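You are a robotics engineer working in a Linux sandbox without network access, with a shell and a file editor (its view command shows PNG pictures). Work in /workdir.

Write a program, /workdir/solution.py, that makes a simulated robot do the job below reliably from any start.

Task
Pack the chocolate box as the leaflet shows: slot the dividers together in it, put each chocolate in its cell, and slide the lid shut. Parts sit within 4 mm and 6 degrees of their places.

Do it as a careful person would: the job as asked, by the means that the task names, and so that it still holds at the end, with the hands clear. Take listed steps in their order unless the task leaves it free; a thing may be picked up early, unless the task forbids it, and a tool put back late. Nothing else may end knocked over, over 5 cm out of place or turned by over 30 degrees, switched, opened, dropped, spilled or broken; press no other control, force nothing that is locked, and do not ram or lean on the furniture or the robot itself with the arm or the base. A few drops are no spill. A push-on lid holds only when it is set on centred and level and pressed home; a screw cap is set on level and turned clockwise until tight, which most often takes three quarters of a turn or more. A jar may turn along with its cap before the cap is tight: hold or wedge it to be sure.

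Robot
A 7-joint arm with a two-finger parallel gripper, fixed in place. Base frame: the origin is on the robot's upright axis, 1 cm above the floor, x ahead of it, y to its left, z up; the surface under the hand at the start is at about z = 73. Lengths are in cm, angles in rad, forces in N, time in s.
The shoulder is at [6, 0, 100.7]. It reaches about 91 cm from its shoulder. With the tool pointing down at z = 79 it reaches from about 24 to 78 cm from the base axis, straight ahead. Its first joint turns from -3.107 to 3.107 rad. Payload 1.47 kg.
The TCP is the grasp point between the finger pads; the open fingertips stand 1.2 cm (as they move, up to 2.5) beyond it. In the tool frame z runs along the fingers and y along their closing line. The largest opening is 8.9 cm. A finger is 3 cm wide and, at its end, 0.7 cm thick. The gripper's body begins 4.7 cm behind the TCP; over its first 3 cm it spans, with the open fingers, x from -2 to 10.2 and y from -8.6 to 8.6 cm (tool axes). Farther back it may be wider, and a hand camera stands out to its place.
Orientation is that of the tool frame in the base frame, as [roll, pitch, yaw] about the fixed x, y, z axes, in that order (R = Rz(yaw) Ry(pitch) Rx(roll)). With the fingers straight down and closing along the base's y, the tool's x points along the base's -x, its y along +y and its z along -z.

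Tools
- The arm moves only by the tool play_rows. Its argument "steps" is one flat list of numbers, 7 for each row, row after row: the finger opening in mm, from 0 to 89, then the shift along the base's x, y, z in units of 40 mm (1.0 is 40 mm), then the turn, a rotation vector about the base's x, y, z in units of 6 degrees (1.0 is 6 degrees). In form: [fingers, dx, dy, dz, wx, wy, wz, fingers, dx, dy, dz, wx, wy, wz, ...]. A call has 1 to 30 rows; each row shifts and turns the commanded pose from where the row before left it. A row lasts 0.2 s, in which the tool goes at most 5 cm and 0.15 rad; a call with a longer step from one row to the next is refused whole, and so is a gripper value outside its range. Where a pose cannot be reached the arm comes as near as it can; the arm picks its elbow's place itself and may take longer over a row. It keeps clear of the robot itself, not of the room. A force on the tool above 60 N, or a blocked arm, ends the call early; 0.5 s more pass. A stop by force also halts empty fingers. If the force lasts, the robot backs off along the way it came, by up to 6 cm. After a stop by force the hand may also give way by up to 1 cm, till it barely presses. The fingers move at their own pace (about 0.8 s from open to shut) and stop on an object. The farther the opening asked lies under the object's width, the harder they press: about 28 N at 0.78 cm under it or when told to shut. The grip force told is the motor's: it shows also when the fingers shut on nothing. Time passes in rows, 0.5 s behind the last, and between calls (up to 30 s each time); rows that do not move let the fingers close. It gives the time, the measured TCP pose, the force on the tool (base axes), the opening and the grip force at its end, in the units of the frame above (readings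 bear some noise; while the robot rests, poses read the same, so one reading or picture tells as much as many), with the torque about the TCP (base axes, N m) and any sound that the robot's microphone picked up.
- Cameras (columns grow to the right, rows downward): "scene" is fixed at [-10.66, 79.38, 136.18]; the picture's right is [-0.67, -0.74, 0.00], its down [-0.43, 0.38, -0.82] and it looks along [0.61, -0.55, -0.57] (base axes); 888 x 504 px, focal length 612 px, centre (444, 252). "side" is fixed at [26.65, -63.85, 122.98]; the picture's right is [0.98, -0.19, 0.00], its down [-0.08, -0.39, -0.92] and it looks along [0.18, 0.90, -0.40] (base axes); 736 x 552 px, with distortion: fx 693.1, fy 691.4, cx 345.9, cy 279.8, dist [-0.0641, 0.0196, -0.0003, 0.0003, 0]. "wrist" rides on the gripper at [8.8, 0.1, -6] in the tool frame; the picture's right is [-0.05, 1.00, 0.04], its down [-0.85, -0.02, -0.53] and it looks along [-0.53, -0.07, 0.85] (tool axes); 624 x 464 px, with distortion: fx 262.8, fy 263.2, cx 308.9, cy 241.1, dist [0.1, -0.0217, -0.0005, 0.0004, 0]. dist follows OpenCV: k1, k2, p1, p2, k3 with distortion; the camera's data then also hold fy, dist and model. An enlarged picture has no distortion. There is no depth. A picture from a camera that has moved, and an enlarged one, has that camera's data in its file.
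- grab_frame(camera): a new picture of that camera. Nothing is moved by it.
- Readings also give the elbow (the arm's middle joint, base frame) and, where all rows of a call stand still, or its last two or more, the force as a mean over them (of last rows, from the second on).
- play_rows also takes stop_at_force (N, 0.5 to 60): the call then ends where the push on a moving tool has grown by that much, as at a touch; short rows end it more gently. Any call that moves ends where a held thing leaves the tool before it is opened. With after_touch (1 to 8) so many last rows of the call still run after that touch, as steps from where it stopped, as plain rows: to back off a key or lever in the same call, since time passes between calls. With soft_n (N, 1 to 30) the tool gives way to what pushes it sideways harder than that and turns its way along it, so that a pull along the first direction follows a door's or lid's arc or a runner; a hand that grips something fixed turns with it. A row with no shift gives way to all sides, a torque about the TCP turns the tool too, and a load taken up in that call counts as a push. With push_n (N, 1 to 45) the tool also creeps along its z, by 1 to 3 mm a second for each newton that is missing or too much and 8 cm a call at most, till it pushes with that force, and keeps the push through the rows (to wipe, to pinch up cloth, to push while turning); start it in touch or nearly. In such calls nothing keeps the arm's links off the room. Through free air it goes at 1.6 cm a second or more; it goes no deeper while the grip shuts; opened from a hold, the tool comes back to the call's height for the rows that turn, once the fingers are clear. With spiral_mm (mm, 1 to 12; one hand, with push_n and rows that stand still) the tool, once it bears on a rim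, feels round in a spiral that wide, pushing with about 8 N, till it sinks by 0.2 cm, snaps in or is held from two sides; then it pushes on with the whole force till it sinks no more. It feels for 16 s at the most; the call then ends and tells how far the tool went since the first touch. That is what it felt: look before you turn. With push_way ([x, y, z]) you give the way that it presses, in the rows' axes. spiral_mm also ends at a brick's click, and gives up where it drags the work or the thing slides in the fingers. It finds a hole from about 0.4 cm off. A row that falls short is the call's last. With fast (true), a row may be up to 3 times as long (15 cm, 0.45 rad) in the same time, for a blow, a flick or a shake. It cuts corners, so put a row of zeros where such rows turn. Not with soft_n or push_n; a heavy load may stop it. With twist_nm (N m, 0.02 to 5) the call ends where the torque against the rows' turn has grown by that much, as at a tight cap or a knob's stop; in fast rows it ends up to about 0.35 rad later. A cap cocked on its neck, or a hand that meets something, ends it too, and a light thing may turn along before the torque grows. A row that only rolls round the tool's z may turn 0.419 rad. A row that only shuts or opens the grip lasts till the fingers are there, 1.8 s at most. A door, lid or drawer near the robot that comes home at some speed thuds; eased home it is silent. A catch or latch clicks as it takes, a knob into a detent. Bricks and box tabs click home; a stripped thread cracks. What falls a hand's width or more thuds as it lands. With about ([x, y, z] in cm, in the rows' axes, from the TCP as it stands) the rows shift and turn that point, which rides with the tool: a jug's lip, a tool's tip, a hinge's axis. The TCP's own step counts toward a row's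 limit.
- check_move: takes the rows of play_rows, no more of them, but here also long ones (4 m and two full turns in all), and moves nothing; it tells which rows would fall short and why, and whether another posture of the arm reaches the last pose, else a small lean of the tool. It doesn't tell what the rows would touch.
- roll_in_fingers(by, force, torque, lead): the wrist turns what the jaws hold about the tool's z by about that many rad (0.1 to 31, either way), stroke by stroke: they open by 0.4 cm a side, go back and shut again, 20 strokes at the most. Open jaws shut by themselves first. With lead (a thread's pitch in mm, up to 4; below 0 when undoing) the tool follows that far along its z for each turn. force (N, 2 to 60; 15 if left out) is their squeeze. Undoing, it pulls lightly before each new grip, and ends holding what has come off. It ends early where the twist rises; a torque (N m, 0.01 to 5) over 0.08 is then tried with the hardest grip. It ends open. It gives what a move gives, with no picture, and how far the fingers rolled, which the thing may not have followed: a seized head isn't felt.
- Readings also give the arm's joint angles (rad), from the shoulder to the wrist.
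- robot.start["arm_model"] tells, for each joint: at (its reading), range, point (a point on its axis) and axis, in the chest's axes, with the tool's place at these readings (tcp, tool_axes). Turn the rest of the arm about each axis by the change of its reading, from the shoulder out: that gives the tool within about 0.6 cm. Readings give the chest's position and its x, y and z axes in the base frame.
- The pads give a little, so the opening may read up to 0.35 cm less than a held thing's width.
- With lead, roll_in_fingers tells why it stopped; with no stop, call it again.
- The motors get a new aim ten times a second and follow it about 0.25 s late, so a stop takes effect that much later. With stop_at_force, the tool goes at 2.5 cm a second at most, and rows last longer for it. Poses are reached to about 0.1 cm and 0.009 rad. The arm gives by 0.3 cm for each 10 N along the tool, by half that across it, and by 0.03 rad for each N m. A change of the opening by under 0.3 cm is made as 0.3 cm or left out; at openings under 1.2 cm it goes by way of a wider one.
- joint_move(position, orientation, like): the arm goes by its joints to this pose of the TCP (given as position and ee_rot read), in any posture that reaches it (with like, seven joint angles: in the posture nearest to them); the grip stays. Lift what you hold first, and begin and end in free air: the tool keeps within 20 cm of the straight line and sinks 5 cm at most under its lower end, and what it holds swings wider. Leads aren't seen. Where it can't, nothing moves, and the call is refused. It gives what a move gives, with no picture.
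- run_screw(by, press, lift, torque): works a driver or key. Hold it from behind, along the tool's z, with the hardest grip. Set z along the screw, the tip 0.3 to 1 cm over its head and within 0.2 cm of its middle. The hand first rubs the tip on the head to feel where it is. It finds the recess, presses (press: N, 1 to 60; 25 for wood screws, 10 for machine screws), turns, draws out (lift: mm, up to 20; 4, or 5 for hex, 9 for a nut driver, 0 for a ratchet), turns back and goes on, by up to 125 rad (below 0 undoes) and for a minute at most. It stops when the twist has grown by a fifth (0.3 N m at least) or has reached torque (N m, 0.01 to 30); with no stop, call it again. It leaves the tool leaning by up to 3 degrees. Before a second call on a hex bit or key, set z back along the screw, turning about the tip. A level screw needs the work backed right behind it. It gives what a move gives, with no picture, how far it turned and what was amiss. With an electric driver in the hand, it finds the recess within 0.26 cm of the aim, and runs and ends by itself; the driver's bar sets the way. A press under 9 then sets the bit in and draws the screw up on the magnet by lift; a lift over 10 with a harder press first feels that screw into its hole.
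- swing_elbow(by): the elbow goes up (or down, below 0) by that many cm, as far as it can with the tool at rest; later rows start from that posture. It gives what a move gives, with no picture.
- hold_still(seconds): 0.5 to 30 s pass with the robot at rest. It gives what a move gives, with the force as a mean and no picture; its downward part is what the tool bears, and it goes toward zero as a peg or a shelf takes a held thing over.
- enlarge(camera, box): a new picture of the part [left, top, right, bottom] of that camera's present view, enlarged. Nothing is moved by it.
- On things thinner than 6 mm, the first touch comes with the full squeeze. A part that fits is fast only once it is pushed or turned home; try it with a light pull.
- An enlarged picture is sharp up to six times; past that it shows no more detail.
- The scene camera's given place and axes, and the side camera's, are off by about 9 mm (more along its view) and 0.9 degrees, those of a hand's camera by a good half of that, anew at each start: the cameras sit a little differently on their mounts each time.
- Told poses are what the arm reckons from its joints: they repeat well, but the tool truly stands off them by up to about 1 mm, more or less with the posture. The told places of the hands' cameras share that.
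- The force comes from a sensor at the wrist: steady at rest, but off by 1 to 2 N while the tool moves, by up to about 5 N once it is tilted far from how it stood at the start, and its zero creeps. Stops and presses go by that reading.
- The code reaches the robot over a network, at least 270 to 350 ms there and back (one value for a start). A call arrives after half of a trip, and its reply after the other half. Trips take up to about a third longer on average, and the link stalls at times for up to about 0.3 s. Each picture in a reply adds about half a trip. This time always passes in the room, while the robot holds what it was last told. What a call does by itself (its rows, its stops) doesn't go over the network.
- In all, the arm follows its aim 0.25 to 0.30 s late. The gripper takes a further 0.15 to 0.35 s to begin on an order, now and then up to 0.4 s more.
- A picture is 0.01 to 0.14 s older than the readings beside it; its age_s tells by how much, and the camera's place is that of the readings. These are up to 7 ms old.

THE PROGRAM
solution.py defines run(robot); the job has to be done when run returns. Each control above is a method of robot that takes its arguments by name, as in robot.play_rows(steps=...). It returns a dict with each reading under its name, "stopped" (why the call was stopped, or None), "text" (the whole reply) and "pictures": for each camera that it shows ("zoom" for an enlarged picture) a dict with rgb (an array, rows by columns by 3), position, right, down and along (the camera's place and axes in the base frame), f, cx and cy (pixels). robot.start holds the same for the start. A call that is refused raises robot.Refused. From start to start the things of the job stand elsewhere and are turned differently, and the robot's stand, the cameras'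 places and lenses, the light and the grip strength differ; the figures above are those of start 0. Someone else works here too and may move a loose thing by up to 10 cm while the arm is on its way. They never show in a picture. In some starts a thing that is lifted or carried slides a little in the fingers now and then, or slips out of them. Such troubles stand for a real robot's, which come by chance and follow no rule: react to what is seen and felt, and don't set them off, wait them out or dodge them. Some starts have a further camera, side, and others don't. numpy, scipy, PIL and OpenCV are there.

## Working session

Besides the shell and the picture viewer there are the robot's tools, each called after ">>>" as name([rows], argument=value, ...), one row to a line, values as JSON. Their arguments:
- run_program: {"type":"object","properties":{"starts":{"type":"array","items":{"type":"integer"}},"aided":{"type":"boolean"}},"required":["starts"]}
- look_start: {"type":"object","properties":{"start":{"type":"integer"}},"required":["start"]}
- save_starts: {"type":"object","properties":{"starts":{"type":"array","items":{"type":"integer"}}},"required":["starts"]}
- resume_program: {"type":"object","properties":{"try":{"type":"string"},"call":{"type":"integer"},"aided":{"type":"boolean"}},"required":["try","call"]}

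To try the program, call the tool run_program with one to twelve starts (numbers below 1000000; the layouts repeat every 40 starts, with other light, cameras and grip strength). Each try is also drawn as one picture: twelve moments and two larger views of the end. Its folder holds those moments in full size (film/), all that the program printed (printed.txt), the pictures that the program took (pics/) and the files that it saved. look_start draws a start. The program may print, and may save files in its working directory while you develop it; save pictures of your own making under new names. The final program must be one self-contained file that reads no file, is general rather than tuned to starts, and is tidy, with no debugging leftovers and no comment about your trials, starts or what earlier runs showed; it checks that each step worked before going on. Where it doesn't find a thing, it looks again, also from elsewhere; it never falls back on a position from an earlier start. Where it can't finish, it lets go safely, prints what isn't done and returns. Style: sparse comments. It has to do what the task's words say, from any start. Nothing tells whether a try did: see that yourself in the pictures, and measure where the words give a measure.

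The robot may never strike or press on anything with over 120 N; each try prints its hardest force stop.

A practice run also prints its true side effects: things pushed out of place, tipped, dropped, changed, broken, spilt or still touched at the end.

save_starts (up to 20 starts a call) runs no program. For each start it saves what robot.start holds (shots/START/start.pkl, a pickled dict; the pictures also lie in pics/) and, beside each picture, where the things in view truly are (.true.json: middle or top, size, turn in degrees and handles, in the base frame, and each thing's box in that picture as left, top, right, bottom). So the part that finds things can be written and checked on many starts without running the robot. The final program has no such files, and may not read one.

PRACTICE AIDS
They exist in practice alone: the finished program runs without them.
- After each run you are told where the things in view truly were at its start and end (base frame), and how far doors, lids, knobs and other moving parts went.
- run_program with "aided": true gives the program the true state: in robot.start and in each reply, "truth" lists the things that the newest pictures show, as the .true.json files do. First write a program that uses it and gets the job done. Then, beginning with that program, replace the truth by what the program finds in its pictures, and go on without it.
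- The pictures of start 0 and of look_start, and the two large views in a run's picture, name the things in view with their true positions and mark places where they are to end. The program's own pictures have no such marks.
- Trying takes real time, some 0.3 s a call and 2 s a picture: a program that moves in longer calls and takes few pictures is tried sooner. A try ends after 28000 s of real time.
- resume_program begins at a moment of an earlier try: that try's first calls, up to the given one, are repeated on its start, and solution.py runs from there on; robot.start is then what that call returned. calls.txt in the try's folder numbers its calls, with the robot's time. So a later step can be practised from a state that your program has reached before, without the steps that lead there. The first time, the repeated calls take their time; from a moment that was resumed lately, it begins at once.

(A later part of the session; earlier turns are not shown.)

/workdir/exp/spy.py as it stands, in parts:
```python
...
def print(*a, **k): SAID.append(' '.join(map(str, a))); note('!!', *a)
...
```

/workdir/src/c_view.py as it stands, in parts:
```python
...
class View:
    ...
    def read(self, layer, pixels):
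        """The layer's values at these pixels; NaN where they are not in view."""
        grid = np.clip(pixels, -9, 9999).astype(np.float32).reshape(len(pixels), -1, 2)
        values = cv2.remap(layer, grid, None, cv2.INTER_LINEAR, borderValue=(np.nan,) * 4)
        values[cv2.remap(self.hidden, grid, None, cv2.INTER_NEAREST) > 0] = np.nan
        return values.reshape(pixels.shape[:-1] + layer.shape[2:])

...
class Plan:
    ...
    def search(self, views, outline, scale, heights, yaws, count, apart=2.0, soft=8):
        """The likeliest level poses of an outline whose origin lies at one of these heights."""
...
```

```bash
cd /workdir/dev && cat > t_dent.py <<'E'
import pickle,glob,re,sys,numpy as np
rows=[]
for d in sorted(glob.glob('/workdir/runs/0[3-9]*_start*/calls.pkl')):
    d=d[:-10]
    try: N=open(d+'/notes.txt').read().split('\n')
    except: continue
    C=pickle.load(open(d+'/calls.pkl','rb'))
    strength=[float(l.split()[4]) for l in N if ' took ' in l and float(l.split()[3])<0.5]
    out=[]
    for l in N:
        if ' took ' in l and 2.5<float(l.split()[3])<2.9:
            i=int(l.split()[0][1:]); c=C[i-1]; w=float(l.split()[3])
            if i>=len(C) or 'opening' not in C[i]: continue
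            asked=c['args']['steps'][0]/10
            if w-asked>0.55: continue
            n=C[i]; b=C[i-2]
            out.append((w-asked,c['opening']-asked,c['finger_force'],n['opening']-asked,n['finger_force'],c['time']-b['time']))
    if out:
        o=np.array(out)
        print(d.split('/')[-1],'S%.0f'%np.median(strength or [0]),'u%.2f'%o[0,0],' '.join('%.1f>%.1f%s'%(r[2],r[4],'*' if r[2]-r[4]>1.5 else '') for r in o))
E
python t_dent.py | tail -130; grep -l broken ../runs/*/*.txt | head
```

```text
032_start15 S25 u0.40 6.9>7.5 9.3>9.6 7.9>7.5 6.8>7.0 7.7>8.0 9.8>9.5 9.4>9.3 7.7>7.7
032_start20 S19 u0.40 5.8>5.2 7.4>7.0 6.4>6.6 4.5>4.9 5.4>5.4 5.1>5.3 5.2>4.8 5.2>5.9
032_start25 S25 u0.40 10.5>9.8 9.4>9.1 9.9>9.6 9.8>9.5 9.5>9.7 9.9>9.6 7.3>7.5 11.4>11.4
032_start27 S25 u0.40 7.7>7.6 6.4>6.2 7.8>8.2 0.1>0.0 9.5>9.9 8.1>7.3 7.7>7.5 7.6>7.7 7.2>6.9
032_start34 S25 u0.40 8.2>8.4 9.9>10.0 9.0>9.0 6.4>6.6 7.9>7.2 9.4>9.8 5.5>5.6 8.9>8.8
032_start37 S22 u0.40 9.1>9.0 8.4>9.0 9.4>8.9 8.9>8.8 8.7>8.9 8.6>9.5 7.5>6.9 8.7>8.9
032_start38 S25 u0.40 6.8>6.2 7.1>7.0 6.0>6.4 6.3>6.3 4.9>4.8 4.3>4.4 5.1>5.5 6.1>7.3
032_start39 S25 u0.40 8.4>7.9 9.9>9.4 8.1>8.2 8.8>9.7 9.3>9.4 9.9>9.1 9.2>8.6 10.1>9.5
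038_start40 S25 u0.40 8.9>9.1 10.1>10.9 7.5>7.0 9.3>9.4 9.8>10.2 9.2>8.8 10.4>10.6 10.5>10.6
038_start41 S18 u0.40 7.1>6.9 8.1>7.1 7.6>6.9 7.4>7.2 6.2>6.1 6.8>6.8 7.2>7.2 6.2>6.5
038_start43 S25 u0.40 6.1>6.0 6.5>5.8 5.2>5.7 7.0>7.0 6.6>6.0 6.5>6.8 5.4>5.5 6.0>5.7
038_start44 S25 u0.40 6.2>7.0 7.0>7.0 5.9>6.1 5.2>5.1 5.3>5.0 5.9>6.4 5.0>4.3 7.3>7.5
038_start46 S25 u0.40 5.4>4.6 6.7>6.1 6.9>7.0 6.6>6.7 4.7>5.0 5.2>5.5 6.7>6.5 5.0>4.9
038_start47 S25 u0.40 8.9>9.2 10.1>9.4 10.0>9.4 7.9>7.9 10.3>10.4 9.9>9.5 9.7>9.7 8.5>8.3
038_start48 S25 u0.40 5.7>6.2 5.4>5.7 6.6>6.2 4.1>4.2 5.9>6.2 4.7>5.6 6.4>6.1 5.9>6.1
038_start49 S25 u0.40 7.1>7.2 6.9>6.7 7.5>7.3 6.2>6.1 7.0>6.8 5.8>5.3 7.4>8.0 6.1>6.5
038_start50 S17 u0.40 7.1>6.9 4.9>5.0 4.9>5.4 4.1>4.2 5.2>4.9 4.9>4.9 5.1>5.2 4.7>4.7
038_start51 S25 u0.40 6.0>6.0 7.7>7.3 5.1>5.4 8.2>7.9 8.5>6.1*
038_start53 S25 u0.40 4.9>5.3 4.6>4.2 6.1>6.5 5.3>6.1 4.9>4.8 3.9>5.0 4.2>4.7 6.0>6.1
042_start3 S19 u0.40 5.5>5.1 5.3>5.2 6.6>6.9 7.0>7.2 5.7>5.3 6.2>6.4 5.1>5.5 6.5>6.5
042_start54 S25 u0.40 9.6>9.0 9.1>9.5 9.3>9.3 9.5>9.8 10.0>9.8 8.7>9.2 7.8>8.0 11.6>11.6
042_start55 S25 u0.40 7.9>8.5 7.4>7.1 8.7>8.7 7.6>7.0 6.3>6.9 7.2>7.3 8.4>8.3 7.2>7.0
042_start57 S25 u0.40 9.8>9.8 8.4>8.7 7.2>8.3 7.9>8.1 7.6>7.5 7.6>6.7 7.8>7.3 10.2>10.5
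042_start58 S24 u0.40 7.6>7.6 5.2>5.0 5.9>6.1 7.3>7.1 6.8>7.3 7.3>7.7 6.5>7.2 7.4>6.7
042_start59 S25 u0.40 5.0>5.0 5.8>5.4 6.4>6.2 5.5>5.1 6.3>5.7 4.7>4.7 5.6>6.1 7.1>6.4
042_start60 S25 u0.40 8.9>9.2 9.1>9.4 8.5>9.0 6.4>6.4 7.8>7.9 6.6>7.1 6.0>7.2 6.9>6.8
042_start61 S25 u0.40 6.1>5.5 4.8>4.6 3.8>3.2 4.5>4.0 6.7>5.6 5.7>6.1 5.4>4.6 3.9>4.6
042_start63 S25 u0.40 7.9>7.7 7.9>7.6 9.1>9.3 7.2>7.2 6.9>7.1 0.2>0.1 9.6>9.5 7.4>7.6 7.0>5.9
042_start64 S20 u0.40 5.8>6.1 4.3>4.3 6.0>5.8 6.1>6.4 6.5>5.6 5.6>5.8 5.8>5.9 6.3>6.1
042_start65 S25 u0.40 5.4>5.5 6.2>6.3 5.3>5.2 6.1>6.8 5.8>5.8 6.8>6.3 4.1>3.9 6.7>6.1
047_start56 S25 u0.40 5.3>5.6 5.8>6.1 5.3>5.0 3.9>3.4 5.0>5.4 5.3>5.7 4.6>4.7 3.6>3.4
049_start149 S25 u0.40 4.8>5.4 6.7>6.8 7.7>7.9 5.7>6.1 7.7>7.9 9.3>8.8 7.3>7.4 6.2>5.9
049_start150 S25 u0.40 5.8>5.6 6.6>6.1 6.5>6.6 8.8>8.7 7.3>7.4 6.5>6.0 6.0>6.7 4.9>5.4
049_start157 S25 u0.40 6.9>7.1 7.0>7.2 6.7>6.5 11.0>0.0* 2.9>2.6 6.7>6.6 7.2>7.3 6.5>6.4 7.7>7.9
051_start150 S0 u0.40 2.0>0.0* 3.4>0.0* 4.7>5.1 5.2>6.0 8.1>7.9 5.6>5.3 5.5>5.0 5.5>5.9
051_start51 S0 u0.40 2.7>0.0* 0.2>0.0 5.4>5.0 10.4>0.1* 0.2>0.0 8.1>8.6 0.1>0.1 7.1>6.7
051_start8 S0 u0.40 2.5>2.0 3.0>3.4 0.1>0.1 3.1>3.3 2.5>2.8 3.5>3.2 5.9>5.8 5.5>4.7
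052_start150 S0 u0.40 6.5>6.3 7.2>6.9 8.5>8.5 7.4>7.4 5.7>5.7 7.2>6.8 7.0>7.6 7.2>7.4 7.3>7.5 7.0>6.3 6.2>6.8 7.0>7.1 6.1>6.3
052_start51 S0 u0.40 6.2>6.3 4.5>4.2 7.4>7.3 9.5>8.7 6.5>6.7 5.1>4.9 8.6>8.8 9.7>9.9 7.8>8.4 7.4>7.4 8.7>8.8 7.0>7.0 8.1>8.6 9.1>9.1 7.7>8.3 9.5>9.3 7.9>7.7 7.8>6.9 9.0>8.6 0.2>0.1 0.4>0.0 4.1>4.5 0.2>0.1 0.3>0.4 8.5>6.9*
052_start8 S0 u0.40 6.4>6.1 5.5>5.2 4.7>5.5 5.4>6.0 4.3>4.5
055_start150 S0 u0.40 5.8>6.0 6.1>6.1 6.6>6.4 6.4>6.3 7.4>7.9 6.0>6.1 6.9>6.3 7.8>7.2 6.8>6.4 5.5>5.8 9.4>9.1 7.7>7.9 7.0>7.1 6.8>7.0 9.1>8.9 3.3>2.8 5.8>6.7 8.4>9.1 8.3>8.5 5.2>5.0 6.8>6.8
055_start51 S0 u0.40 5.9>5.5 5.4>5.1 9.0>8.0 6.9>7.5 6.7>7.4 6.7>6.9 6.4>6.5 8.6>7.8 9.5>8.9 8.9>9.0 4.9>4.5 7.7>7.3 4.8>4.3 2.6>2.9 7.0>7.5
055_start8 S0 u0.40 5.8>6.5 6.2>5.4 5.4>5.0 5.1>5.8 5.9>5.9 6.3>6.7 4.8>5.0 8.4>8.1 7.6>7.5 4.6>4.7 5.5>5.7 5.6>4.0* 8.8>8.9
056_start13 S0 u0.40 5.9>6.7 4.0>4.5 5.3>5.3 5.5>6.2 5.7>6.1 5.8>5.2 6.5>6.3 7.2>7.4 5.4>5.6 10.0>10.5 6.9>6.5 4.6>5.3 6.3>5.8 5.4>5.1 4.3>4.3 5.3>6.1
056_start51 S0 u0.40 6.2>6.3 4.4>5.4 6.7>6.3 7.7>6.8 6.6>7.3 6.7>6.4 9.3>9.3 8.0>7.3 6.3>6.0 6.9>6.8 8.8>8.7 7.7>7.8 9.8>10.3 6.0>5.8 10.1>0.1* 0.2>0.1 0.1>0.0 0.0>0.0 0.0>0.0 0.0>0.1 0.3>0.0
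058_start66 S25 u0.46 6.9>7.1 5.9>6.3 8.5>6.7* 8.3>8.6 7.2>6.8 7.9>7.3 6.8>6.6 6.4>6.9
058_start67 S25 u0.46 10.0>9.9 8.3>7.9 10.1>9.6 10.3>10.6 9.7>8.8 9.8>10.0 9.5>10.4 9.4>10.1
058_start68 S25 u0.46 10.1>10.0 8.7>9.0 10.2>10.1 9.5>8.7 10.1>10.6 12.6>12.3 9.1>9.3 11.6>12.1
058_start69 S25 u0.46 8.3>7.5 8.3>8.2 8.7>9.0 7.1>6.5 8.1>8.1 9.3>8.9 9.6>9.8 9.0>8.5
058_start70 S25 u0.46 7.7>7.3 10.2>9.9 9.8>9.7 10.6>10.2 9.8>10.0 8.9>9.7 9.5>9.5 7.4>7.3
058_start71 S25 u0.46 12.4>12.2 9.7>9.4 11.2>11.0 13.3>14.0 9.0>8.7 11.1>10.7 9.8>9.7 9.4>8.9
058_start72 S25 u0.46 8.8>9.8 8.3>8.5 9.9>9.5 10.0>9.8 7.8>8.2 10.7>10.7 9.6>9.8 8.2>8.0 8.7>8.8 9.8>9.7
058_start73 S25 u0.46 10.1>10.1 9.4>9.7 9.7>10.4 9.6>10.2 10.0>10.2 10.1>9.4 9.4>9.8 10.9>10.4
058_start75 S24 u0.46 8.1>8.0 7.2>7.0 9.1>9.0 10.4>10.3 7.2>7.7 8.9>9.5 9.1>9.9 9.7>9.2
058_start76 S23 u0.46 8.3>7.7 7.1>6.7 7.7>8.1 7.0>7.4 7.1>6.8 8.1>8.0 6.9>6.8 6.9>6.5
058_start77 S18 u0.46 7.3>6.2 7.4>7.1 7.0>6.8 8.7>8.8 7.3>7.4 8.3>8.9 9.1>8.5 7.1>7.3 9.0>8.9
060_start76 S0 u0.46 8.6>8.1 7.3>6.6 7.5>7.3 7.1>7.0 6.3>7.0 8.6>8.7 8.3>8.6 7.3>7.0
061_start77 S0 u0.46 7.3>7.1 8.8>8.7 8.9>9.4 8.8>8.7 8.8>9.3 9.0>8.7 6.6>7.0 8.9>8.6 8.6>8.0 8.4>8.5
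062_start67 S0 u0.46 10.1>10.0 7.9>7.7 10.1>10.1 10.9>10.2 9.2>8.8 10.3>10.4 9.7>9.4 9.9>9.8
063_start66 S25 u0.46 6.3>6.3 5.6>5.3 6.5>7.2 7.9>7.3 7.5>7.6 7.1>6.1 7.2>7.2 7.5>5.7*
063_start74 S23 u0.46 6.1>5.7 6.7>6.6 6.6>6.6 5.3>5.7 6.2>5.7 6.2>6.2 5.8>5.5 7.2>7.0
063_start80 S19 u0.46 9.3>9.7 7.9>8.6 6.1>6.1 7.2>7.2 7.2>7.0 7.4>7.5 6.5>8.1 6.0>6.4
063_start81 S25 u0.46 8.3>8.0 7.2>7.2 8.7>7.8 10.4>10.5 7.1>7.1 7.7>7.4 8.1>8.2 6.9>7.3
063_start82 S25 u0.46 6.0>5.8 6.6>6.8 6.2>5.9 6.1>5.6 6.3>6.4 6.7>7.1 6.7>6.2 7.2>6.8
063_start83 S25 u0.46 7.3>7.2 7.4>7.2 8.4>7.7 8.9>9.4 7.4>7.8 9.8>9.7 6.5>7.2 8.5>8.7
063_start84 S21 u0.46 9.5>9.4 7.6>8.1 8.4>8.9 8.1>8.0 8.6>8.2 8.3>8.1 7.9>7.2 9.1>8.3
063_start85 S25 u0.46 6.6>6.3 7.3>7.2 7.9>7.1 8.1>7.4 6.2>6.5 6.5>6.4 7.1>7.1 8.5>8.5 6.8>7.4
063_start86 S19 u0.46 5.4>4.8 6.3>6.1 6.8>6.4 7.5>8.2 5.7>5.6 5.7>5.8 5.8>6.1 5.8>6.2
063_start87 S25 u0.46 7.7>9.5 7.5>10.0 7.9>7.6 7.7>10.2 9.3>9.3 9.4>9.0 9.4>9.6 9.6>8.9
063_start88 S20 u0.46 7.7>8.3 7.8>8.0 7.8>8.1 5.2>5.1 7.9>8.1 6.9>6.7 5.9>6.4 7.1>7.5
063_start89 S25 u0.46 8.3>8.7 9.3>9.6 7.5>7.3 8.9>9.4 8.8>8.3 8.3>8.2 9.5>10.4 7.4>7.6
064_start100 S25 u0.46 10.6>10.7 10.2>10.4 10.7>10.6 10.3>10.6 10.2>10.1 9.2>9.1 8.3>8.5 9.8>10.3
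064_start101 S25 u0.46 11.9>11.7 10.2>9.5 9.3>9.3 10.0>10.4 12.8>12.3 11.1>11.9 12.2>12.2 11.1>10.1
064_start90 S25 u0.46 9.4>8.7 7.4>7.4 7.4>7.5 8.0>8.3 6.8>6.4 7.6>7.6 7.1>7.5 6.7>7.4
064_start91 S25 u0.46 8.9>8.1 9.9>4.2* 7.4>8.3 9.8>9.7 11.5>11.3 9.0>8.5 7.1>8.2 5.0>5.8
064_start92 S25 u0.46 6.9>7.4 6.3>6.7 8.2>8.4 8.8>8.6 7.9>7.4 7.9>7.7 7.8>7.6 4.6>5.0
064_start93 S25 u0.46 10.0>10.9 8.6>8.0 9.2>8.8 10.0>9.7 9.5>9.1 9.2>9.0 7.2>7.5 10.6>10.0
064_start94 S25 u0.46 8.4>7.3 0.0>0.0 7.3>6.9 7.1>7.1 8.9>9.0 9.1>9.0 8.1>7.9 8.2>8.8 9.0>8.3
064_start95 S25 u0.46 8.4>5.5* 7.0>3.6* 7.3>7.0 7.4>6.7 0.1>0.1 6.7>5.9 8.7>8.0 7.3>0.0*
064_start96 S25 u0.46 9.9>10.1 10.9>10.5 9.9>10.3 8.7>9.0 11.5>11.5 12.1>11.8 11.6>11.4 9.9>9.0
064_start98 S25 u0.46 7.6>7.6 7.5>7.6 7.7>7.3 7.9>7.4 9.8>9.3 7.1>7.3 8.3>8.6 9.0>8.9
064_start99 S25 u0.46 7.5>7.0 8.9>9.5 8.4>8.3 7.1>7.2 10.5>10.6 9.3>9.5 8.5>9.0 9.7>9.9
```

```bash
cd /workdir/dev && cat > t_dent2.py <<'E'
import pickle,glob,re,sys,numpy as np
import matplotlib; matplotlib.use('Agg')
E
python -c "import matplotlib" 2>&1; cat > t_dent2.py <<'E'
import pickle,glob,re,sys,numpy as np
R=[]
for d in sorted(glob.glob('/workdir/runs/0[2-9]*_start*/calls.pkl')):
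    d=d[:-10]
    try: N=open(d+'/notes.txt').read().split('\n')
    except: continue
    C=pickle.load(open(d+'/calls.pkl','rb'))
    if any('stand up' in l for l in N): continue
    for j,l in enumerate(N):
        try:
          if ' took ' in l and 2.5<float(l.split()[3])<2.9:
            i=int(l.split()[0][1:]); c=C[i-1]; w=float(l.split()[3])
            if i>=len(C) or 'opening' not in C[i]: continue
            asked=c['args']['steps'][0]/10
            if w-asked>0.55: continue
            n=C[i]; b=C[i-2]
            kind=next((re.search(r'\((\w+)\)',m).group(1) for m in N[j:] if 'Chocolate' in m),'?')
            R.append((d.split('/')[-1],i,kind,w,asked,b['opening'],c['opening'],c['finger_force'],n['opening'],n['finger_force'],c['time']-b['time']))
        except Exception as e: pass
pickle.dump(R,open('dent.pkl','wb'))
print(len(R))
A=np.array([r[3:] for r in R])
ok=A[:,4]>1
for k in ('red','white','gold','dark'):
    m=ok&np.array([r[2]==k for r in R]); print(k,m.sum(),'w-open',np.percentile((A[:,0]-A[:,3])[m],[1,10,50,90,99]).round(2),'dur',np.percentile(A[m,7],[1,10,50,90,99]).round(1))
print('dur hist',np.unique(A[ok,7].round(1),return_counts=True))
for r in R:
    if r[7]>1 and (r[3]-r[6]>0.26 or r[3]-r[8]>0.27 or r[7]-r[9]>1.5): print(*[x if isinstance(x,(str,int)) else round(x,2) for x in r], 'w-o %.2f %.2f'%(r[3]-r[6],r[3]-r[8]))
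E
python t_dent2.py
```

```text
Traceback (most recent call last):
  File "<string>", line 1, in <module>
    import matplotlib
ModuleNotFoundError: No module named 'matplotlib'
837
red 202 w-open [0.03 0.07 0.14 0.21 0.27] dur [1.3 1.4 1.5 2.1 2.4]
white 202 w-open [0.03 0.07 0.13 0.21 0.27] dur [1.4 1.4 1.5 2.1 2.3]
gold 203 w-open [0.05 0.08 0.14 0.21 0.52] dur [1.3 1.4 1.6 2.2 2.5]
dark 200 w-open [0.03 0.07 0.14 0.21 0.28] dur [1.4 1.4 1.5 2.1 2.3]
dur hist (array([1.2, 1.3, 1.4, 1.5, 1.6, 1.7, 1.8, 1.9, 2. , 2.1, 2.2, 2.3, 2.4,
       2.5, 2.6, 3. ]), array([  3,   4, 147, 299, 103,  92,  24,  10,  30,  51,  38,  15,   5,
         4,   1,   1]))
025_start19 196 gold 2.65 2.25 3.48 2.12 2.2 3.41 0.2 1.7 w-o 0.53 -0.76
025_start19 210 gold 2.65 2.25 3.48 2.12 1.8 3.41 0.1 1.7 w-o 0.53 -0.76
025_start19 223 gold 2.65 2.25 3.48 2.12 1.8 3.41 0.1 1.8 w-o 0.53 -0.76
038_start51 287 gold 2.7 2.3 3.48 2.53 8.5 2.53 6.1 1.6 w-o 0.17 0.17
049_start157 237 dark 2.59 2.19 3.4 2.31 11.0 2.21 0.0 1.4 w-o 0.28 0.38
049_start157 252 dark 2.59 2.19 3.4 2.31 2.9 2.31 2.6 1.7 w-o 0.28 0.28
049_start157 336 red 2.59 2.19 3.4 2.31 6.5 2.31 6.4 1.5 w-o 0.28 0.28
051_start150 33 ? 2.77 2.37 3.53 2.45 2.0 2.31 0.0 1.5 w-o 0.32 0.46
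051_start150 41 ? 2.77 2.37 3.71 2.48 3.4 2.31 0.0 1.5 w-o 0.29 0.46
051_start51 38 ? 2.7 2.3 3.52 2.24 2.7 4.0 0.0 1.7 w-o 0.46 -1.30
051_start51 62 ? 2.7 2.3 3.41 2.4 10.4 2.24 0.1 1.6 w-o 0.30 0.46
051_start8 64 ? 2.69 2.29 3.65 2.4 2.5 2.4 2.8 1.6 w-o 0.29 0.29
058_start66 220 gold 2.68 2.22 3.48 2.48 8.5 2.48 6.7 1.6 w-o 0.20 0.20
058_start69 293 red 2.74 2.28 3.48 2.48 8.3 2.48 7.5 1.5 w-o 0.26 0.26
058_start69 357 dark 2.74 2.28 3.51 2.48 7.1 2.48 6.5 1.7 w-o 0.26 0.26
063_start66 345 white 2.69 2.23 3.48 2.52 7.5 2.48 5.7 1.6 w-o 0.17 0.21
064_start91 205 white 2.7 2.24 3.51 2.39 9.9 2.44 4.2 1.4 w-o 0.31 0.26
064_start91 336 white 2.7 2.24 3.51 2.44 5.0 2.44 5.8 2.3 w-o 0.26 0.26
064_start92 200 red 2.7 2.24 3.49 2.44 6.9 2.44 7.4 2.3 w-o 0.26 0.26
064_start92 314 dark 2.7 2.24 3.49 2.39 7.9 2.39 7.7 1.5 w-o 0.31 0.31
064_start92 357 white 2.7 2.24 3.49 2.39 4.6 2.39 5.0 2.2 w-o 0.31 0.31
064_start95 187 red 2.71 2.25 3.48 2.44 8.4 2.4 5.5 1.5 w-o 0.27 0.31
064_start95 211 white 2.71 2.25 3.52 2.44 7.0 2.36 3.6 1.6 w-o 0.27 0.35
064_start95 291 gold 2.71 2.25 3.52 2.44 6.7 2.4 5.9 1.5 w-o 0.27 0.31
064_start95 341 red 2.71 2.25 3.48 2.36 7.3 2.28 0.0 1.5 w-o 0.35 0.43
```

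```bash
cd /workdir && ls -t exp | tr '\n' ' '; echo; ls runs | sed 's/_start.*//' | uniq -c | tr '\n' ' '; echo; grep -l -i "finger_force" exp/*.py
```

```text
state.py nudge.py grip2.py unw.py tip2.py tip.py rest.py pushtest.py bay.py drop2.py drop.py lidonly.py rub.py drop4.py drop3.py offc.py spy.py grip.py e5.py e4.py e3.py e2.py lib0.py e1.py 
      1 003       1 004       1 005       1 006       1 007       1 008       2 009       1 010      11 011       2 012       4 013       1 014       2 015       3 016       5 017       4 018       4 019       4 020       6 021       8 022       4 023       3 024      12 025       4 026       3 027      12 028       1 029       7 030       4 031       9 032      10 033       2 034       2 035       4 036       5 037      12 038       1 039       5 040       6 041      12 042       1 043       1 044       1 045       1 046       1 047      12 048       4 049       7 050       3 051       3 052       1 053       1 054       3 055       2 056       5 057      12 058       1 059       1 060       1 061       1 062      12 063      12 064 
exp/drop3.py
exp/drop4.py
exp/e3.py
exp/e4.py
exp/grip.py
exp/grip2.py
exp/lib0.py
```

```bash
cd /workdir && ls -l --time-style=full-iso exp/grip.py exp/grip2.py; cat exp/grip.py; cat exp/grip2.py; for d in runs/*/; do f=$d/printed.txt; [ -f $f ] && echo $d $(stat -c %y $f | cut -c12-19) ; done | awk '{split($1,a,"_"); if(a[1]!=p) print; p=a[1]}' | tr '\n' ';'
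```

```text
-rw-r--r-- 1 agent agent 2282 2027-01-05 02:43:41.411915884 +0000 exp/grip.py
-rw-r--r-- 1 agent agent 1827 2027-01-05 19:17:26.690757811 +0000 exp/grip2.py


def run(robot):
    b = Bench(robot); arm = b.arm
    T = {}
    for n in robot.start['pictures']:
        for t in robot.grab_frame(camera=n)['truth']: T[t['name'], tuple(t['centre'])] = t
    S = [t for t in T.values() if 'praline' in t['name'] or 'truffle' in t['name']]
    box = [t for t in T.values() if t['name'] == 'chocolate box'][0]
    s = (box['size'][0] - .07) / 19.6; arm.table = box['foot_top_z'][0]; w = 2.8 * s
    def raw(o, poses):
        arm.asked = o; t0 = arm.reply['time']
        try: arm.play(poses)
        except Slipped: pass
        r = arm.reply
        return r['opening'], r['finger_force'], r['time'] - t0, bool(r['stopped'])
    plans = [('plain', u, 1.27) for u in (.28, .35, .42, .5)] * 2
    rng = np.random.default_rng(int(w * 1000))
    for t, (mode, under, h) in zip(S, [plans[i] for i in rng.permutation(8)]):
        p = vec(*t['centre'][:2], t['foot_top_z'][0] + (h - .1 * ('dark' in t['name'])) * s + 2.49)
        obst = np.vstack([ring(vec(*u['centre'][:2], u['foot_top_z'][0] + z), 1.45) for u in S if u is not t for z in (1, 1.9)])
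        poses = [Pose(p, pointing_down(a * DEG)) for a in range(0, 360, 3)]
        poses = sorted([q for q in poses if finger_room(q, w + .8, obst) > .15 and abs(arm.posture(q)[2]) < 1.6], key=lambda q: abs(arm.posture(q)[2]))
        poses = [q for q in poses if q.gap(poses[0])[1] < .3]
        b.hover(poses[0], w + .8); arm.line(poses[0], .7); out = []
        for k in range(24):
            if mode == 'two': raw(w - under + .36, [arm.pose])
            r = raw(w - under, [arm.pose] if mode != 'move' else [arm.pose.moved(.002 * Z * (i + 1)) for i in range(5)])
            r2 = raw(w - under, [arm.pose.moved(.5 * Z), arm.pose.moved(.5 * Z), arm.pose])
            out.append((r, r2))
            q = poses[rng.integers(len(poses))]
            raw(w + .8, [arm.pose] + arm.steps(arm.pose, q.moved(.5 * Z), 2) + [q])
            if max(r[1], r2[1]) > 15 or r[3] or r2[3] or abs(r[0] - r2[0]) > .1 or r[1] < 2: break
        a = np.array([o[0] for o in out[:-1]] or [out[0][0]])
        note(t['name'][:4], mode, under, h, 'n', len(out), 'open', a[:, 0].min() - w, a[:, 0].max() - w, 'F', a[:, 1].min(), a[:, 1].max(), 'last', r[0] - w, r[1:], r2[0] - w, r2[1], level=2)
    arm.rise(CARRY)


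def run(robot):
    b = Bench(robot); arm = b.arm
    T = {}
    for n in robot.start['pictures']:
        for t in robot.grab_frame(camera=n)['truth']: T[t['name'], tuple(t['centre'])] = t
    S = [t for t in T.values() if 'praline' in t['name'] or 'truffle' in t['name']]
    box = [t for t in T.values() if t['name'] == 'chocolate box'][0]
    s = (box['size'][0] - .07) / 19.6; arm.table = box['foot_top_z'][0]; w = 2.8 * s
    def raw(o, poses):
        arm.asked = o; t0 = arm.reply['time']
        try: arm.play(poses)
        except Slipped: pass
        r = arm.reply
        return r['opening'], r['finger_force'], r['time'] - t0, bool(r['stopped'])
    plans = [('plain', u, 1.27) for u in (.28, .35, .42, .5)] * 2
    rng = np.random.default_rng(int(w * 1000))
    for t, (mode, under, h) in zip(S[:4], [plans[i] for i in rng.permutation(8)]):
        p = vec(*t['centre'][:2], t['foot_top_z'][0] + (h - .1 * ('dark' in t['name'])) * s + 2.49)
        obst = np.vstack([ring(vec(*u['centre'][:2], u['foot_top_z'][0] + z), 1.45) for u in S if u is not t for z in (1, 1.9)])
        poses = [Pose(p, pointing_down(a * DEG)) for a in range(0, 360, 3)]
        poses = sorted([q for q in poses if finger_room(q, w + .8, obst) > .15 and abs(arm.posture(q)[2]) < 1.6], key=lambda q: abs(arm.posture(q)[2]))
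        poses = [q for q in poses if q.gap(poses[0])[1] < .3]
        b.hover(poses[0], w + .8); arm.line(poses[0], .7); out = []
        for under in (.42, .48, .54, .6, .66, .72, .78):
            r = raw(w - under, [arm.pose]); r2 = raw(w - under, [arm.pose.moved(.5 * Z), arm.pose.moved(.5 * Z), arm.pose])
            out.append('%.2f/%.1f' % (w - r2[0], r2[1]))
            raw(w + .8, [arm.pose])
            if r[3] or r2[3]: break
        note(t['name'][:4], *out)
    arm.rise(CARRY)
    print('done')
runs/003_start0/ 01:03:01;runs/004_start0/ 01:08:33;runs/005_start0/ 01:11:38;runs/006_start0/ 01:16:06;runs/007_start0/ 01:23:38;runs/008_start0/ 01:31:23;runs/009_start1/ 01:41:39;runs/010_start1/ 01:43:31;runs/011_start18/ 01:45:32;runs/012_start1/ 02:02:42;runs/013_start1/ 02:13:48;runs/014_start22/ 02:21:01;runs/015_start22/ 02:24:58;runs/016_start1/ 02:26:08;runs/017_start22/ 02:44:10;runs/018_start0/ 03:05:26;runs/019_start1/ 03:32:28;runs/020_start1/ 04:00:33;runs/021_start1/ 04:16:53;runs/022_start1/ 04:28:02;runs/023_start1/ 04:51:54;runs/024_start35/ 05:36:13;runs/025_start10/ 06:05:12;runs/026_start1/ 06:32:12;runs/027_start1/ 07:05:30;runs/028_start21/ 07:50:11;runs/029_start25/ 08:08:18;runs/030_start10/ 08:13:45;runs/031_start15/ 08:26:54;runs/032_start15/ 08:51:36;runs/033_start1/ 09:08:11;runs/034_start12/ 09:29:07;runs/035_start12/ 09:36:41;runs/036_start12/ 10:03:34;runs/037_start12/ 10:34:40;runs/038_start40/ 11:05:44;runs/039_start51/ 11:28:12;runs/040_start10/ 12:02:46;runs/041_start10/ 12:49:31;runs/042_start3/ 14:19:57;runs/043_start63/ 15:21:47;runs/044_start63/ 15:26:38;runs/045_start50/ 15:39:46;runs/046_start63/ 15:42:42;runs/047_start56/ 15:58:18;runs/048_start146/ 16:13:43;runs/049_start149/ 16:56:44;runs/050_start149/ 17:07:02;runs/051_start150/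 17:13:21;runs/052_start150/ 17:41:34;runs/053_start51/ 18:07:24;runs/054_start51/ 18:08:36;runs/055_start150/ 18:23:41;runs/056_start13/ 19:10:27;runs/057_start13/ 19:20:16;runs/058_start66/ 19:43:37;runs/059_start76/ 20:33:06;runs/060_start76/ 20:49:22;runs/061_start77/ 21:05:23;runs/062_start67/ 21:15:36;runs/063_start66/ 21:29:07;runs/064_start100/ 22:14:43;
```

```bash
cd /workdir && for d in runs/014_* runs/015_* runs/016_* runs/017_* runs/057_*; do echo "== $d"; cat $d/notes.txt 2>/dev/null | cut -c1-170 | head -30; done
```

```text
== runs/014_start22
== runs/015_start22
#32 dark 40/0.20: -0.06 3.3N 1.5s | 20/0.20: -0.37 21.1N 1.4s | 10/0.20: -0.22 0.1N 1.5s | 5/0.20: -0.18 0.2N 1.5s | 3/0.20: -0.18 0.0N 1.3s | 0/0.20: -0.18 0.3N 1.5s
#62 gold 50/0.20: -0.18 10.7N 1.5s | 70/0.20: -0.14 0.2N 1.4s | 80/0.20: -0.14 0.0N 1.5s | 85/0.20: -0.14 0.1N 1.5s | 87/0.20: -0.14 0.1N 1.6s | 90/0.20: -0.14 0.1N 1.5s
#87 whit 0/0.00: 0.02 1.7N 1.7s | 0/0.05: -0.02 2.6N 1.4s | 0/0.10: -0.02 2.4N 1.5s | 0/0.15: -0.06 4.5N 1.7s | 0/0.20: -0.02 3.9N 1.5s
#117 red  45/0.00: 0.02 0.1N 1.7s | 45/0.05: -0.02 0.7N 1.7s | 45/0.10: -0.02 2.2N 1.5s | 45/0.20: -0.10 4.1N 1.7s | 45/0.30: -0.10 4.7N 1.4s | 45/0.40: -0.14 6.6N 2.2s
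#147 whit 40/0.20: -0.06 3.3N 1.5s | 20/0.20: -0.37 21.1N 1.4s | 10/0.20: -0.18 0.5N 1.5s | 5/0.20: -0.18 0.5N 1.5s | 3/0.20: -0.14 0.1N 1.4s | 0/0.20: -0.14 0.5N 1.5s
== runs/015_start39
#32 dark 40/0.20: 0.00 4.7N 1.7s | 20/0.20: 0.75 0.2N 2.3s | 10/0.20: -0.03 3.2N 1.6s | 5/0.20: 0.00 6.0N 1.5s | 3/0.20: 0.00 3.7N 1.5s | 0/0.20: 0.00 5.1N 1.4s
== runs/016_start1
#20 wall 0.75: 0.77 15.5N 2.0s 1 | 0.65: 0.77 19.9N 1.7s 0 | 0.55: 0.77 19.6N 1.7s 0 | 0.55: 0.77 20.5N 1.6s 0 | 0.55: 0.77 19.6N 1.7s 0 | 0.45: 0.77 20.2N 1.9s 0 | 0.35:
#114 dark plain 0.20 1.27 n 30 open -0.05 0.04 F 2.30 4.60 last -0.010 [2.70 1.50 False] -0.010 2.90
#237 gold two 0.20 1.27 n 30 open -0.09 0.04 F 1.70 4.40 last -0.010 [3.90 1.60 False] -0.010 3.60
#330 whit plain 0.08 1.27 n 30 open -0.010 0.04 F 1.40 2.90 last -0.010 [1.90 1.70 False] -0.010 1.30
#423 red  move 0.20 1.27 n 30 open -0.09 0.04 F 1.80 4.40 last -0.010 [3.50 2.20 False] -0.010 3.00
#516 whit plain 0.20 0.70 n 30 open -0.05 0.04 F 1.90 4.90 last 0.04 [3.40 1.20 False] 0.04 3.60
#609 red  plain 0.13 1.27 n 30 open -0.09 0.04 F 1.00 3.40 last -0.010 [2.80 1.50 False] -0.010 2.90
#702 dark plain 0.35 1.27 n 30 open -0.14 -0.010 F 3.50 6.50 last -0.14 [3.70 1.50 False] -0.14 3.80
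#709 gold two 0.08 1.27 n 1 open -0.05 -0.05 F 6.00 6.00 last -0.05 [6.00 1.60 False] -0.010 2.00
== runs/016_start22
#21 wall 0.75: 0.86 0.0N 1.5s 0 | 0.65: 0.82 22.5N 1.4s 0 | 0.55: 0.82 16.6N 2.4s 0 | 0.55: 0.82 16.6N 2.4s 0 | 0.55: 0.82 16.8N 2.2s 0 | 0.45: 0.82 22.7N 1.6s 0 | 0.35: 
#33 dark plain 0.08 1.27 n 3 open -0.006 -0.006 F 1.70 2.10 last 0.22 [0.000 2.30 True] -0.05 0.10
#48 gold two 0.08 1.27 n 3 open -0.05 -0.006 F 0.10 1.40 last -0.24 [20.30 1.60 False] 0.18 0.10
#57 whit plain 0.20 0.70 n 2 open -0.09 -0.09 F 4.50 4.50 last -0.36 [18.20 2.20 False] -0.21 0.10
#63 red  plain 0.20 1.27 n 1 open -0.24 -0.24 F 22.50 22.50 last -0.24 [22.50 1.50 False] 0.65 1.20
#108 whit plain 0.35 1.27 n 14 open -0.17 -0.09 F 4.70 9.00 last -0.13 [8.30 2.30 False] -0.13 7.80
#120 red  move 0.20 1.27 n 3 open -0.09 -0.05 F 4.10 4.70 last -0.21 [0.000 2.90 True] -0.21 0.000
#151 dark two 0.20 1.27 n 7 open -0.17 -0.05 F 2.00 4.70 last -0.13 [1.60 1.60 False] -0.13 1.60
#166 gold plain 0.13 1.27 n 4 open -0.13 -0.05 F 1.10 2.40 last -0.40 [20.10 1.20 False] -0.13 0.000
== runs/016_start39
#19 wall 0.75: 0.87 18.9N 1.7s 0 | 0.65: 0.78 4.0N 1.6s 0 | 0.55: 0.78 16.7N 2.8s 0 | 0.55: 0.78 17.0N 2.6s 0 | 0.55: 0.78 23.3N 1.5s 0 | 0.45: 0.78 16.8N 2.4s 0 | 0.35: 
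#42 dark two 0.08 1.27 n 5 open -0.02 0.010 F 0.40 2.30 last -0.11 [23.10 1.60 False] -0.11 0.20
#49 gold plain 0.13 1.27 n 1 open 0.010 0.010 F 4.00 4.00 last 0.010 [4.00 2.60 False] 0.010 3.40
#80 whit two 0.20 1.27 n 7 open -0.08 0.010 F 4.10 5.20 last -0.08 [1.70 1.60 False] -0.08 3.60
#104 red  plain 0.08 1.27 n 7 open -0.02 0.05 F 0.90 3.70 last -0.08 [14.70 1.50 False] 0.29 1.60
#197 whit move 0.20 1.27 n 30 open -0.08 0.05 F 2.40 6.20 last 0.010 [5.00 2.00 False] 0.010 5.00
#287 red  plain 0.20 0.70 n 29 open -0.02 0.05 F 3.30 7.50 last -0.14 [24.70 3.50 False] -0.02 7.60
#308 dark plain 0.35 1.27 n 6 open -0.14 -0.02 F 7.20 9.60 last -0.11 [7.60 2.30 False] -0.11 7.20
#317 gold plain 0.20 1.27 n 2 open 0.010 0.010 F 6.30 6.30 last -0.11 [14.30 3.30 False] -0.14 0.10
== runs/017_start22
#77 dark plain 0.42 1.27 n 24 open -0.24 -0.13 F 4.70 9.60 last -0.17 [6.80 2.00 False] -0.17 7.70
#152 gold plain 0.50 1.27 n 24 open -0.32 -0.21 F 4.80 9.70 last -0.28 [8.50 1.70 False] -0.28 8.40
#227 whit plain 0.35 1.27 n 24 open -0.21 -0.09 F 4.40 10.50 last -0.13 [6.20 1.70 False] -0.13 7.80
#242 red  plain 0.28 1.27 n 4 open -0.09 -0.09 F 6.20 6.70 last -0.24 [0.80 2.60 True] -0.24 1.20
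#317 whit plain 0.42 1.27 n 24 open -0.21 -0.09 F 6.70 11.80 last -0.13 [9.90 1.70 False] -0.13 9.60
#341 red  plain 0.28 1.27 n 7 open -0.17 -0.05 F 4.10 6.40 last -0.56 [17.20 2.30 False] -0.24 0.000
#416 dark plain 0.35 1.27 n 24 open -0.21 -0.09 F 4.30 9.00 last -0.13 [5.90 2.20 False] -0.13 6.30
#491 gold plain 0.50 1.27 n 24 open -0.36 -0.24 F 4.20 9.80 last -0.28 [7.00 2.00 False] -0.28 7.00
== runs/017_start39
#77 dark plain 0.50 1.27 n 24 open -0.14 -0.02 F 9.40 13.30 last -0.08 [12.50 1.50 False] -0.08 11.90
#152 gold plain 0.50 1.27 n 24 open -0.14 -0.08 F 9.10 13.30 last -0.14 [10.00 1.70 False] -0.14 10.00
#227 whit plain 0.35 1.27 n 24 open -0.11 -0.02 F 6.20 10.10 last -0.08 [7.10 1.70 False] -0.08 7.30
#302 red  plain 0.42 1.27 n 24 open -0.14 -0.02 F 7.90 11.90 last -0.08 [10.00 2.10 False] -0.08 10.10
#377 whit plain 0.28 1.27 n 24 open -0.11 0.010 F 4.00 7.80 last 0.010 [7.00 1.20 False] 0.010 8.00
#452 red  plain 0.35 1.27 n 24 open -0.11 -0.02 F 6.50 9.70 last -0.02 [7.90 2.10 False] -0.02 7.90
#527 dark plain 0.42 1.27 n 24 open -0.14 -0.02 F 7.50 12.10 last -0.08 [9.80 1.50 False] -0.08 9.40
#602 gold plain 0.28 1.27 n 24 open -0.14 -0.02 F 4.20 8.00 last 0.010 [7.40 1.70 False] 0.010 7.60
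== runs/017_start45
#26 dark plain 0.28 1.27 n 7 open -0.13 -0.05 F 3.90 6.20 last -0.17 [4.50 1.50 False] -0.24 0.80
#101 gold plain 0.28 1.27 n 24 open -0.13 -0.05 F 2.90 5.90 last -0.09 [5.80 1.70 False] -0.09 6.00
#107 whit plain 0.42 1.27 n 1 open -0.45 -0.45 F 0.000 0.000 last -0.45 [0.000 1.50 False] -0.45 0.10
#182 red  plain 0.50 1.27 n 24 open -0.20 -0.09 F 7.50 11.70 last -0.09 [10.10 1.50 False] -0.09 9.60
#257 whit plain 0.35 1.27 n 24 open -0.13 -0.05 F 4.90 8.00 last -0.09 [5.80 2.10 False] -0.09 6.10
#332 red  plain 0.42 1.27 n 24 open -0.17 -0.09 F 5.40 8.70 last -0.09 [8.90 1.40 False] -0.09 8.80
#407 dark plain 0.50 1.27 n 24 open -0.20 -0.09 F 6.80 10.30 last -0.09 [9.80 2.10 False] -0.09 9.80
#482 gold plain 0.35 1.27 n 24 open -0.17 -0.09 F 2.90 7.10 last -0.13 [5.60 1.60 False] -0.13 6.30
== runs/017_start62
#8 dark plain 0.42 1.27 n 1 open -0.46 -0.46 F 0.000 0.000 last -0.46 [0.000 1.50 False] -0.46 0.10
#83 gold plain 0.50 1.27 n 24 open -0.22 -0.09 F 6.60 9.20 last -0.14 [8.70 1.50 False] -0.14 8.00
#158 whit plain 0.35 1.27 n 24 open -0.14 -0.06 F 3.10 7.20 last -0.14 [5.10 1.50 False] -0.14 5.50
#233 red  plain 0.28 1.27 n 24 open -0.14 -0.06 F 2.10 5.70 last -0.03 [5.20 1.50 False] -0.03 4.40
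#308 whit plain 0.42 1.27 n 24 open -0.19 -0.06 F 5.10 7.30 last -0.19 [6.70 2.10 False] -0.19 7.00
#383 red  plain 0.28 1.27 n 24 open -0.14 -0.03 F 2.30 5.50 last -0.14 [4.30 1.80 False] -0.14 3.70
#458 dark plain 0.35 1.27 n 24 open -0.19 -0.06 F 3.10 6.90 last -0.14 [3.50 1.50 False] -0.14 3.30
#533 gold plain 0.50 1.27 n 24 open -0.22 -0.09 F 6.40 8.80 last -0.14 [7.40 1.50 False] -0.14 6.80
== runs/017_start79
#77 dark plain 0.50 1.27 n 24 open -0.20 -0.08 F 8.90 10.60 last -0.12 [9.50 1.60 False] -0.12 10.10
#152 gold plain 0.50 1.27 n 24 open -0.20 -0.08 F 7.70 10.60 last -0.20 [7.90 1.70 False] -0.20 8.50
#227 whit plain 0.35 1.27 n 24 open -0.16 -0.04 F 4.40 7.80 last -0.08 [6.00 1.50 False] -0.08 6.40
#302 red  plain 0.42 1.27 n 24 open -0.16 -0.08 F 6.60 10.30 last -0.12 [8.00 1.50 False] -0.12 7.70
#377 whit plain 0.28 1.27 n 24 open -0.16 -0.010 F 3.70 8.90 last -0.04 [6.50 1.60 False] -0.04 6.40
#452 red  plain 0.35 1.27 n 24 open -0.12 -0.04 F 4.30 7.90 last -0.04 [7.40 1.70 False] -0.04 7.70
#527 dark plain 0.42 1.27 n 24 open -0.16 -0.04 F 6.70 10.40 last -0.08 [7.80 1.70 False] -0.08 8.50
#602 gold plain 0.28 1.27 n 24 open -0.16 -0.04 F 2.40 6.60 last -0.04 [5.70 1.40 False] -0.04 5.90
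== runs/057_start13
#27 dark 0.13/6.9 0.17/8.2 0.17/8.3 0.20/8.7 0.24/9.6 0.28/10.0 0.32/10.4
#52 gold 0.17/5.3 0.17/7.6 0.17/8.0 0.20/9.5 0.24/10.8 0.24/11.3 0.32/11.9
#77 whit 0.13/5.7 0.13/7.4 0.17/8.8 0.20/9.7 0.24/10.2 0.24/10.9 0.32/11.8
#102 red  0.13/7.4 0.13/7.1 0.17/10.2 0.17/11.0 0.17/11.3 0.20/11.6 0.24/12.5
#103 !! done
== runs/057_start25
#27 dark 0.08/9.0 0.13/12.2 0.13/12.7 0.15/15.7 0.15/16.0 0.15/18.6 0.15/21.1
#51 gold 0.08/11.4 0.13/11.8 0.13/13.5 0.15/15.7 0.15/15.5 0.15/16.8 0.15/21.1
#75 whit 0.13/10.9 0.13/11.7 0.13/15.3 0.13/15.4 0.13/15.9 0.15/17.3 0.15/21.5
#99 red  0.08/10.2 0.08/13.8 0.08/14.5 0.13/15.8 0.13/15.8 0.13/17.0 0.13/21.6
#100 !! done
== runs/057_start33
#26 dark 0.15/11.3 0.20/12.7 0.20/13.9 0.20/16.7 0.20/16.5 0.20/16.0 0.23/17.4
#50 gold 0.15/11.1 0.15/12.3 0.20/14.2 0.20/14.8 0.20/16.2 0.20/17.2 0.23/25.0
#74 whit 0.08/12.1 0.10/15.2 0.10/15.9 0.10/18.6 0.15/16.7 0.20/16.5 0.23/20.9
#98 red  0.23/0.8 0.35/0.8 0.42/0.8 0.50/0.7 0.48/0.8 0.55/0.3 0.63/0.6
#99 !! done
== runs/057_start51
#27 dark 0.16/6.4 0.20/10.3 0.25/8.2 0.29/8.5 0.34/12.0 0.38/11.1 0.49/11.0
#51 gold 0.14/9.2 0.16/12.2 0.16/12.5 0.29/10.7 0.34/12.1 0.38/14.1 0.40/11.5
#76 whit 0.20/7.9 0.25/9.7 0.29/10.0 0.29/9.8 0.38/11.0 0.40/11.3 0.49/9.9
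#100 red  0.16/7.9 0.29/6.6 0.29/6.9 0.34/6.5 0.38/9.9 0.40/11.6 0.45/11.7
#101 !! done
== runs/057_start54
#27 dark 0.15/9.1 0.15/11.7 0.18/12.3 0.27/12.3 0.27/12.2 0.33/13.6 0.33/16.4
#51 gold 0.15/10.0 0.15/12.0 0.18/12.2 0.21/14.2 0.27/13.0 0.33/13.8 0.33/16.1
#75 whit 0.09/9.7 0.09/11.9 0.18/13.5 0.18/16.3 0.18/15.7 0.27/15.5 0.30/16.0
#77 !! unwind [0.61 1.28 -0.34 0.42 0.32 1.46 -0.05]
#80 joints [1.04 -0.016 -0.50 2.09 -0.010 1.06 0.02]
#80 joints [1.04 -0.016 -0.50 2.09 -0.010 1.06 0.02]
#81 !! Traceback (most recent call last):
  File "solution.py", line 2440, in run
    try: real_run(Spy(robot))
         ~~~~~~~~^^^^^^^^^^^^
  File "solution.py", line 2400, in run
    b.hover(poses[0], w + .8); arm.line(poses[0], .7); out = []
    ~~~~~~~^^^^^^^^^^^^^^^^^^
  File "solution.py", line 1329, in hover
    arm.travel(self.above(pose, HOVER))
    ~~~~~~~~~~^^^^^^^^^^^^^^^^^^^^^^^^^
  File "solution.py", line 361, in travel
    self.unwind(goal)
    ~~~~~~~~~~~^^^^^^
  File "solution.py", line 377, in unwind
    raise Unreached("the arm was held up")
<run_path>.Unreached: the arm was held up
```

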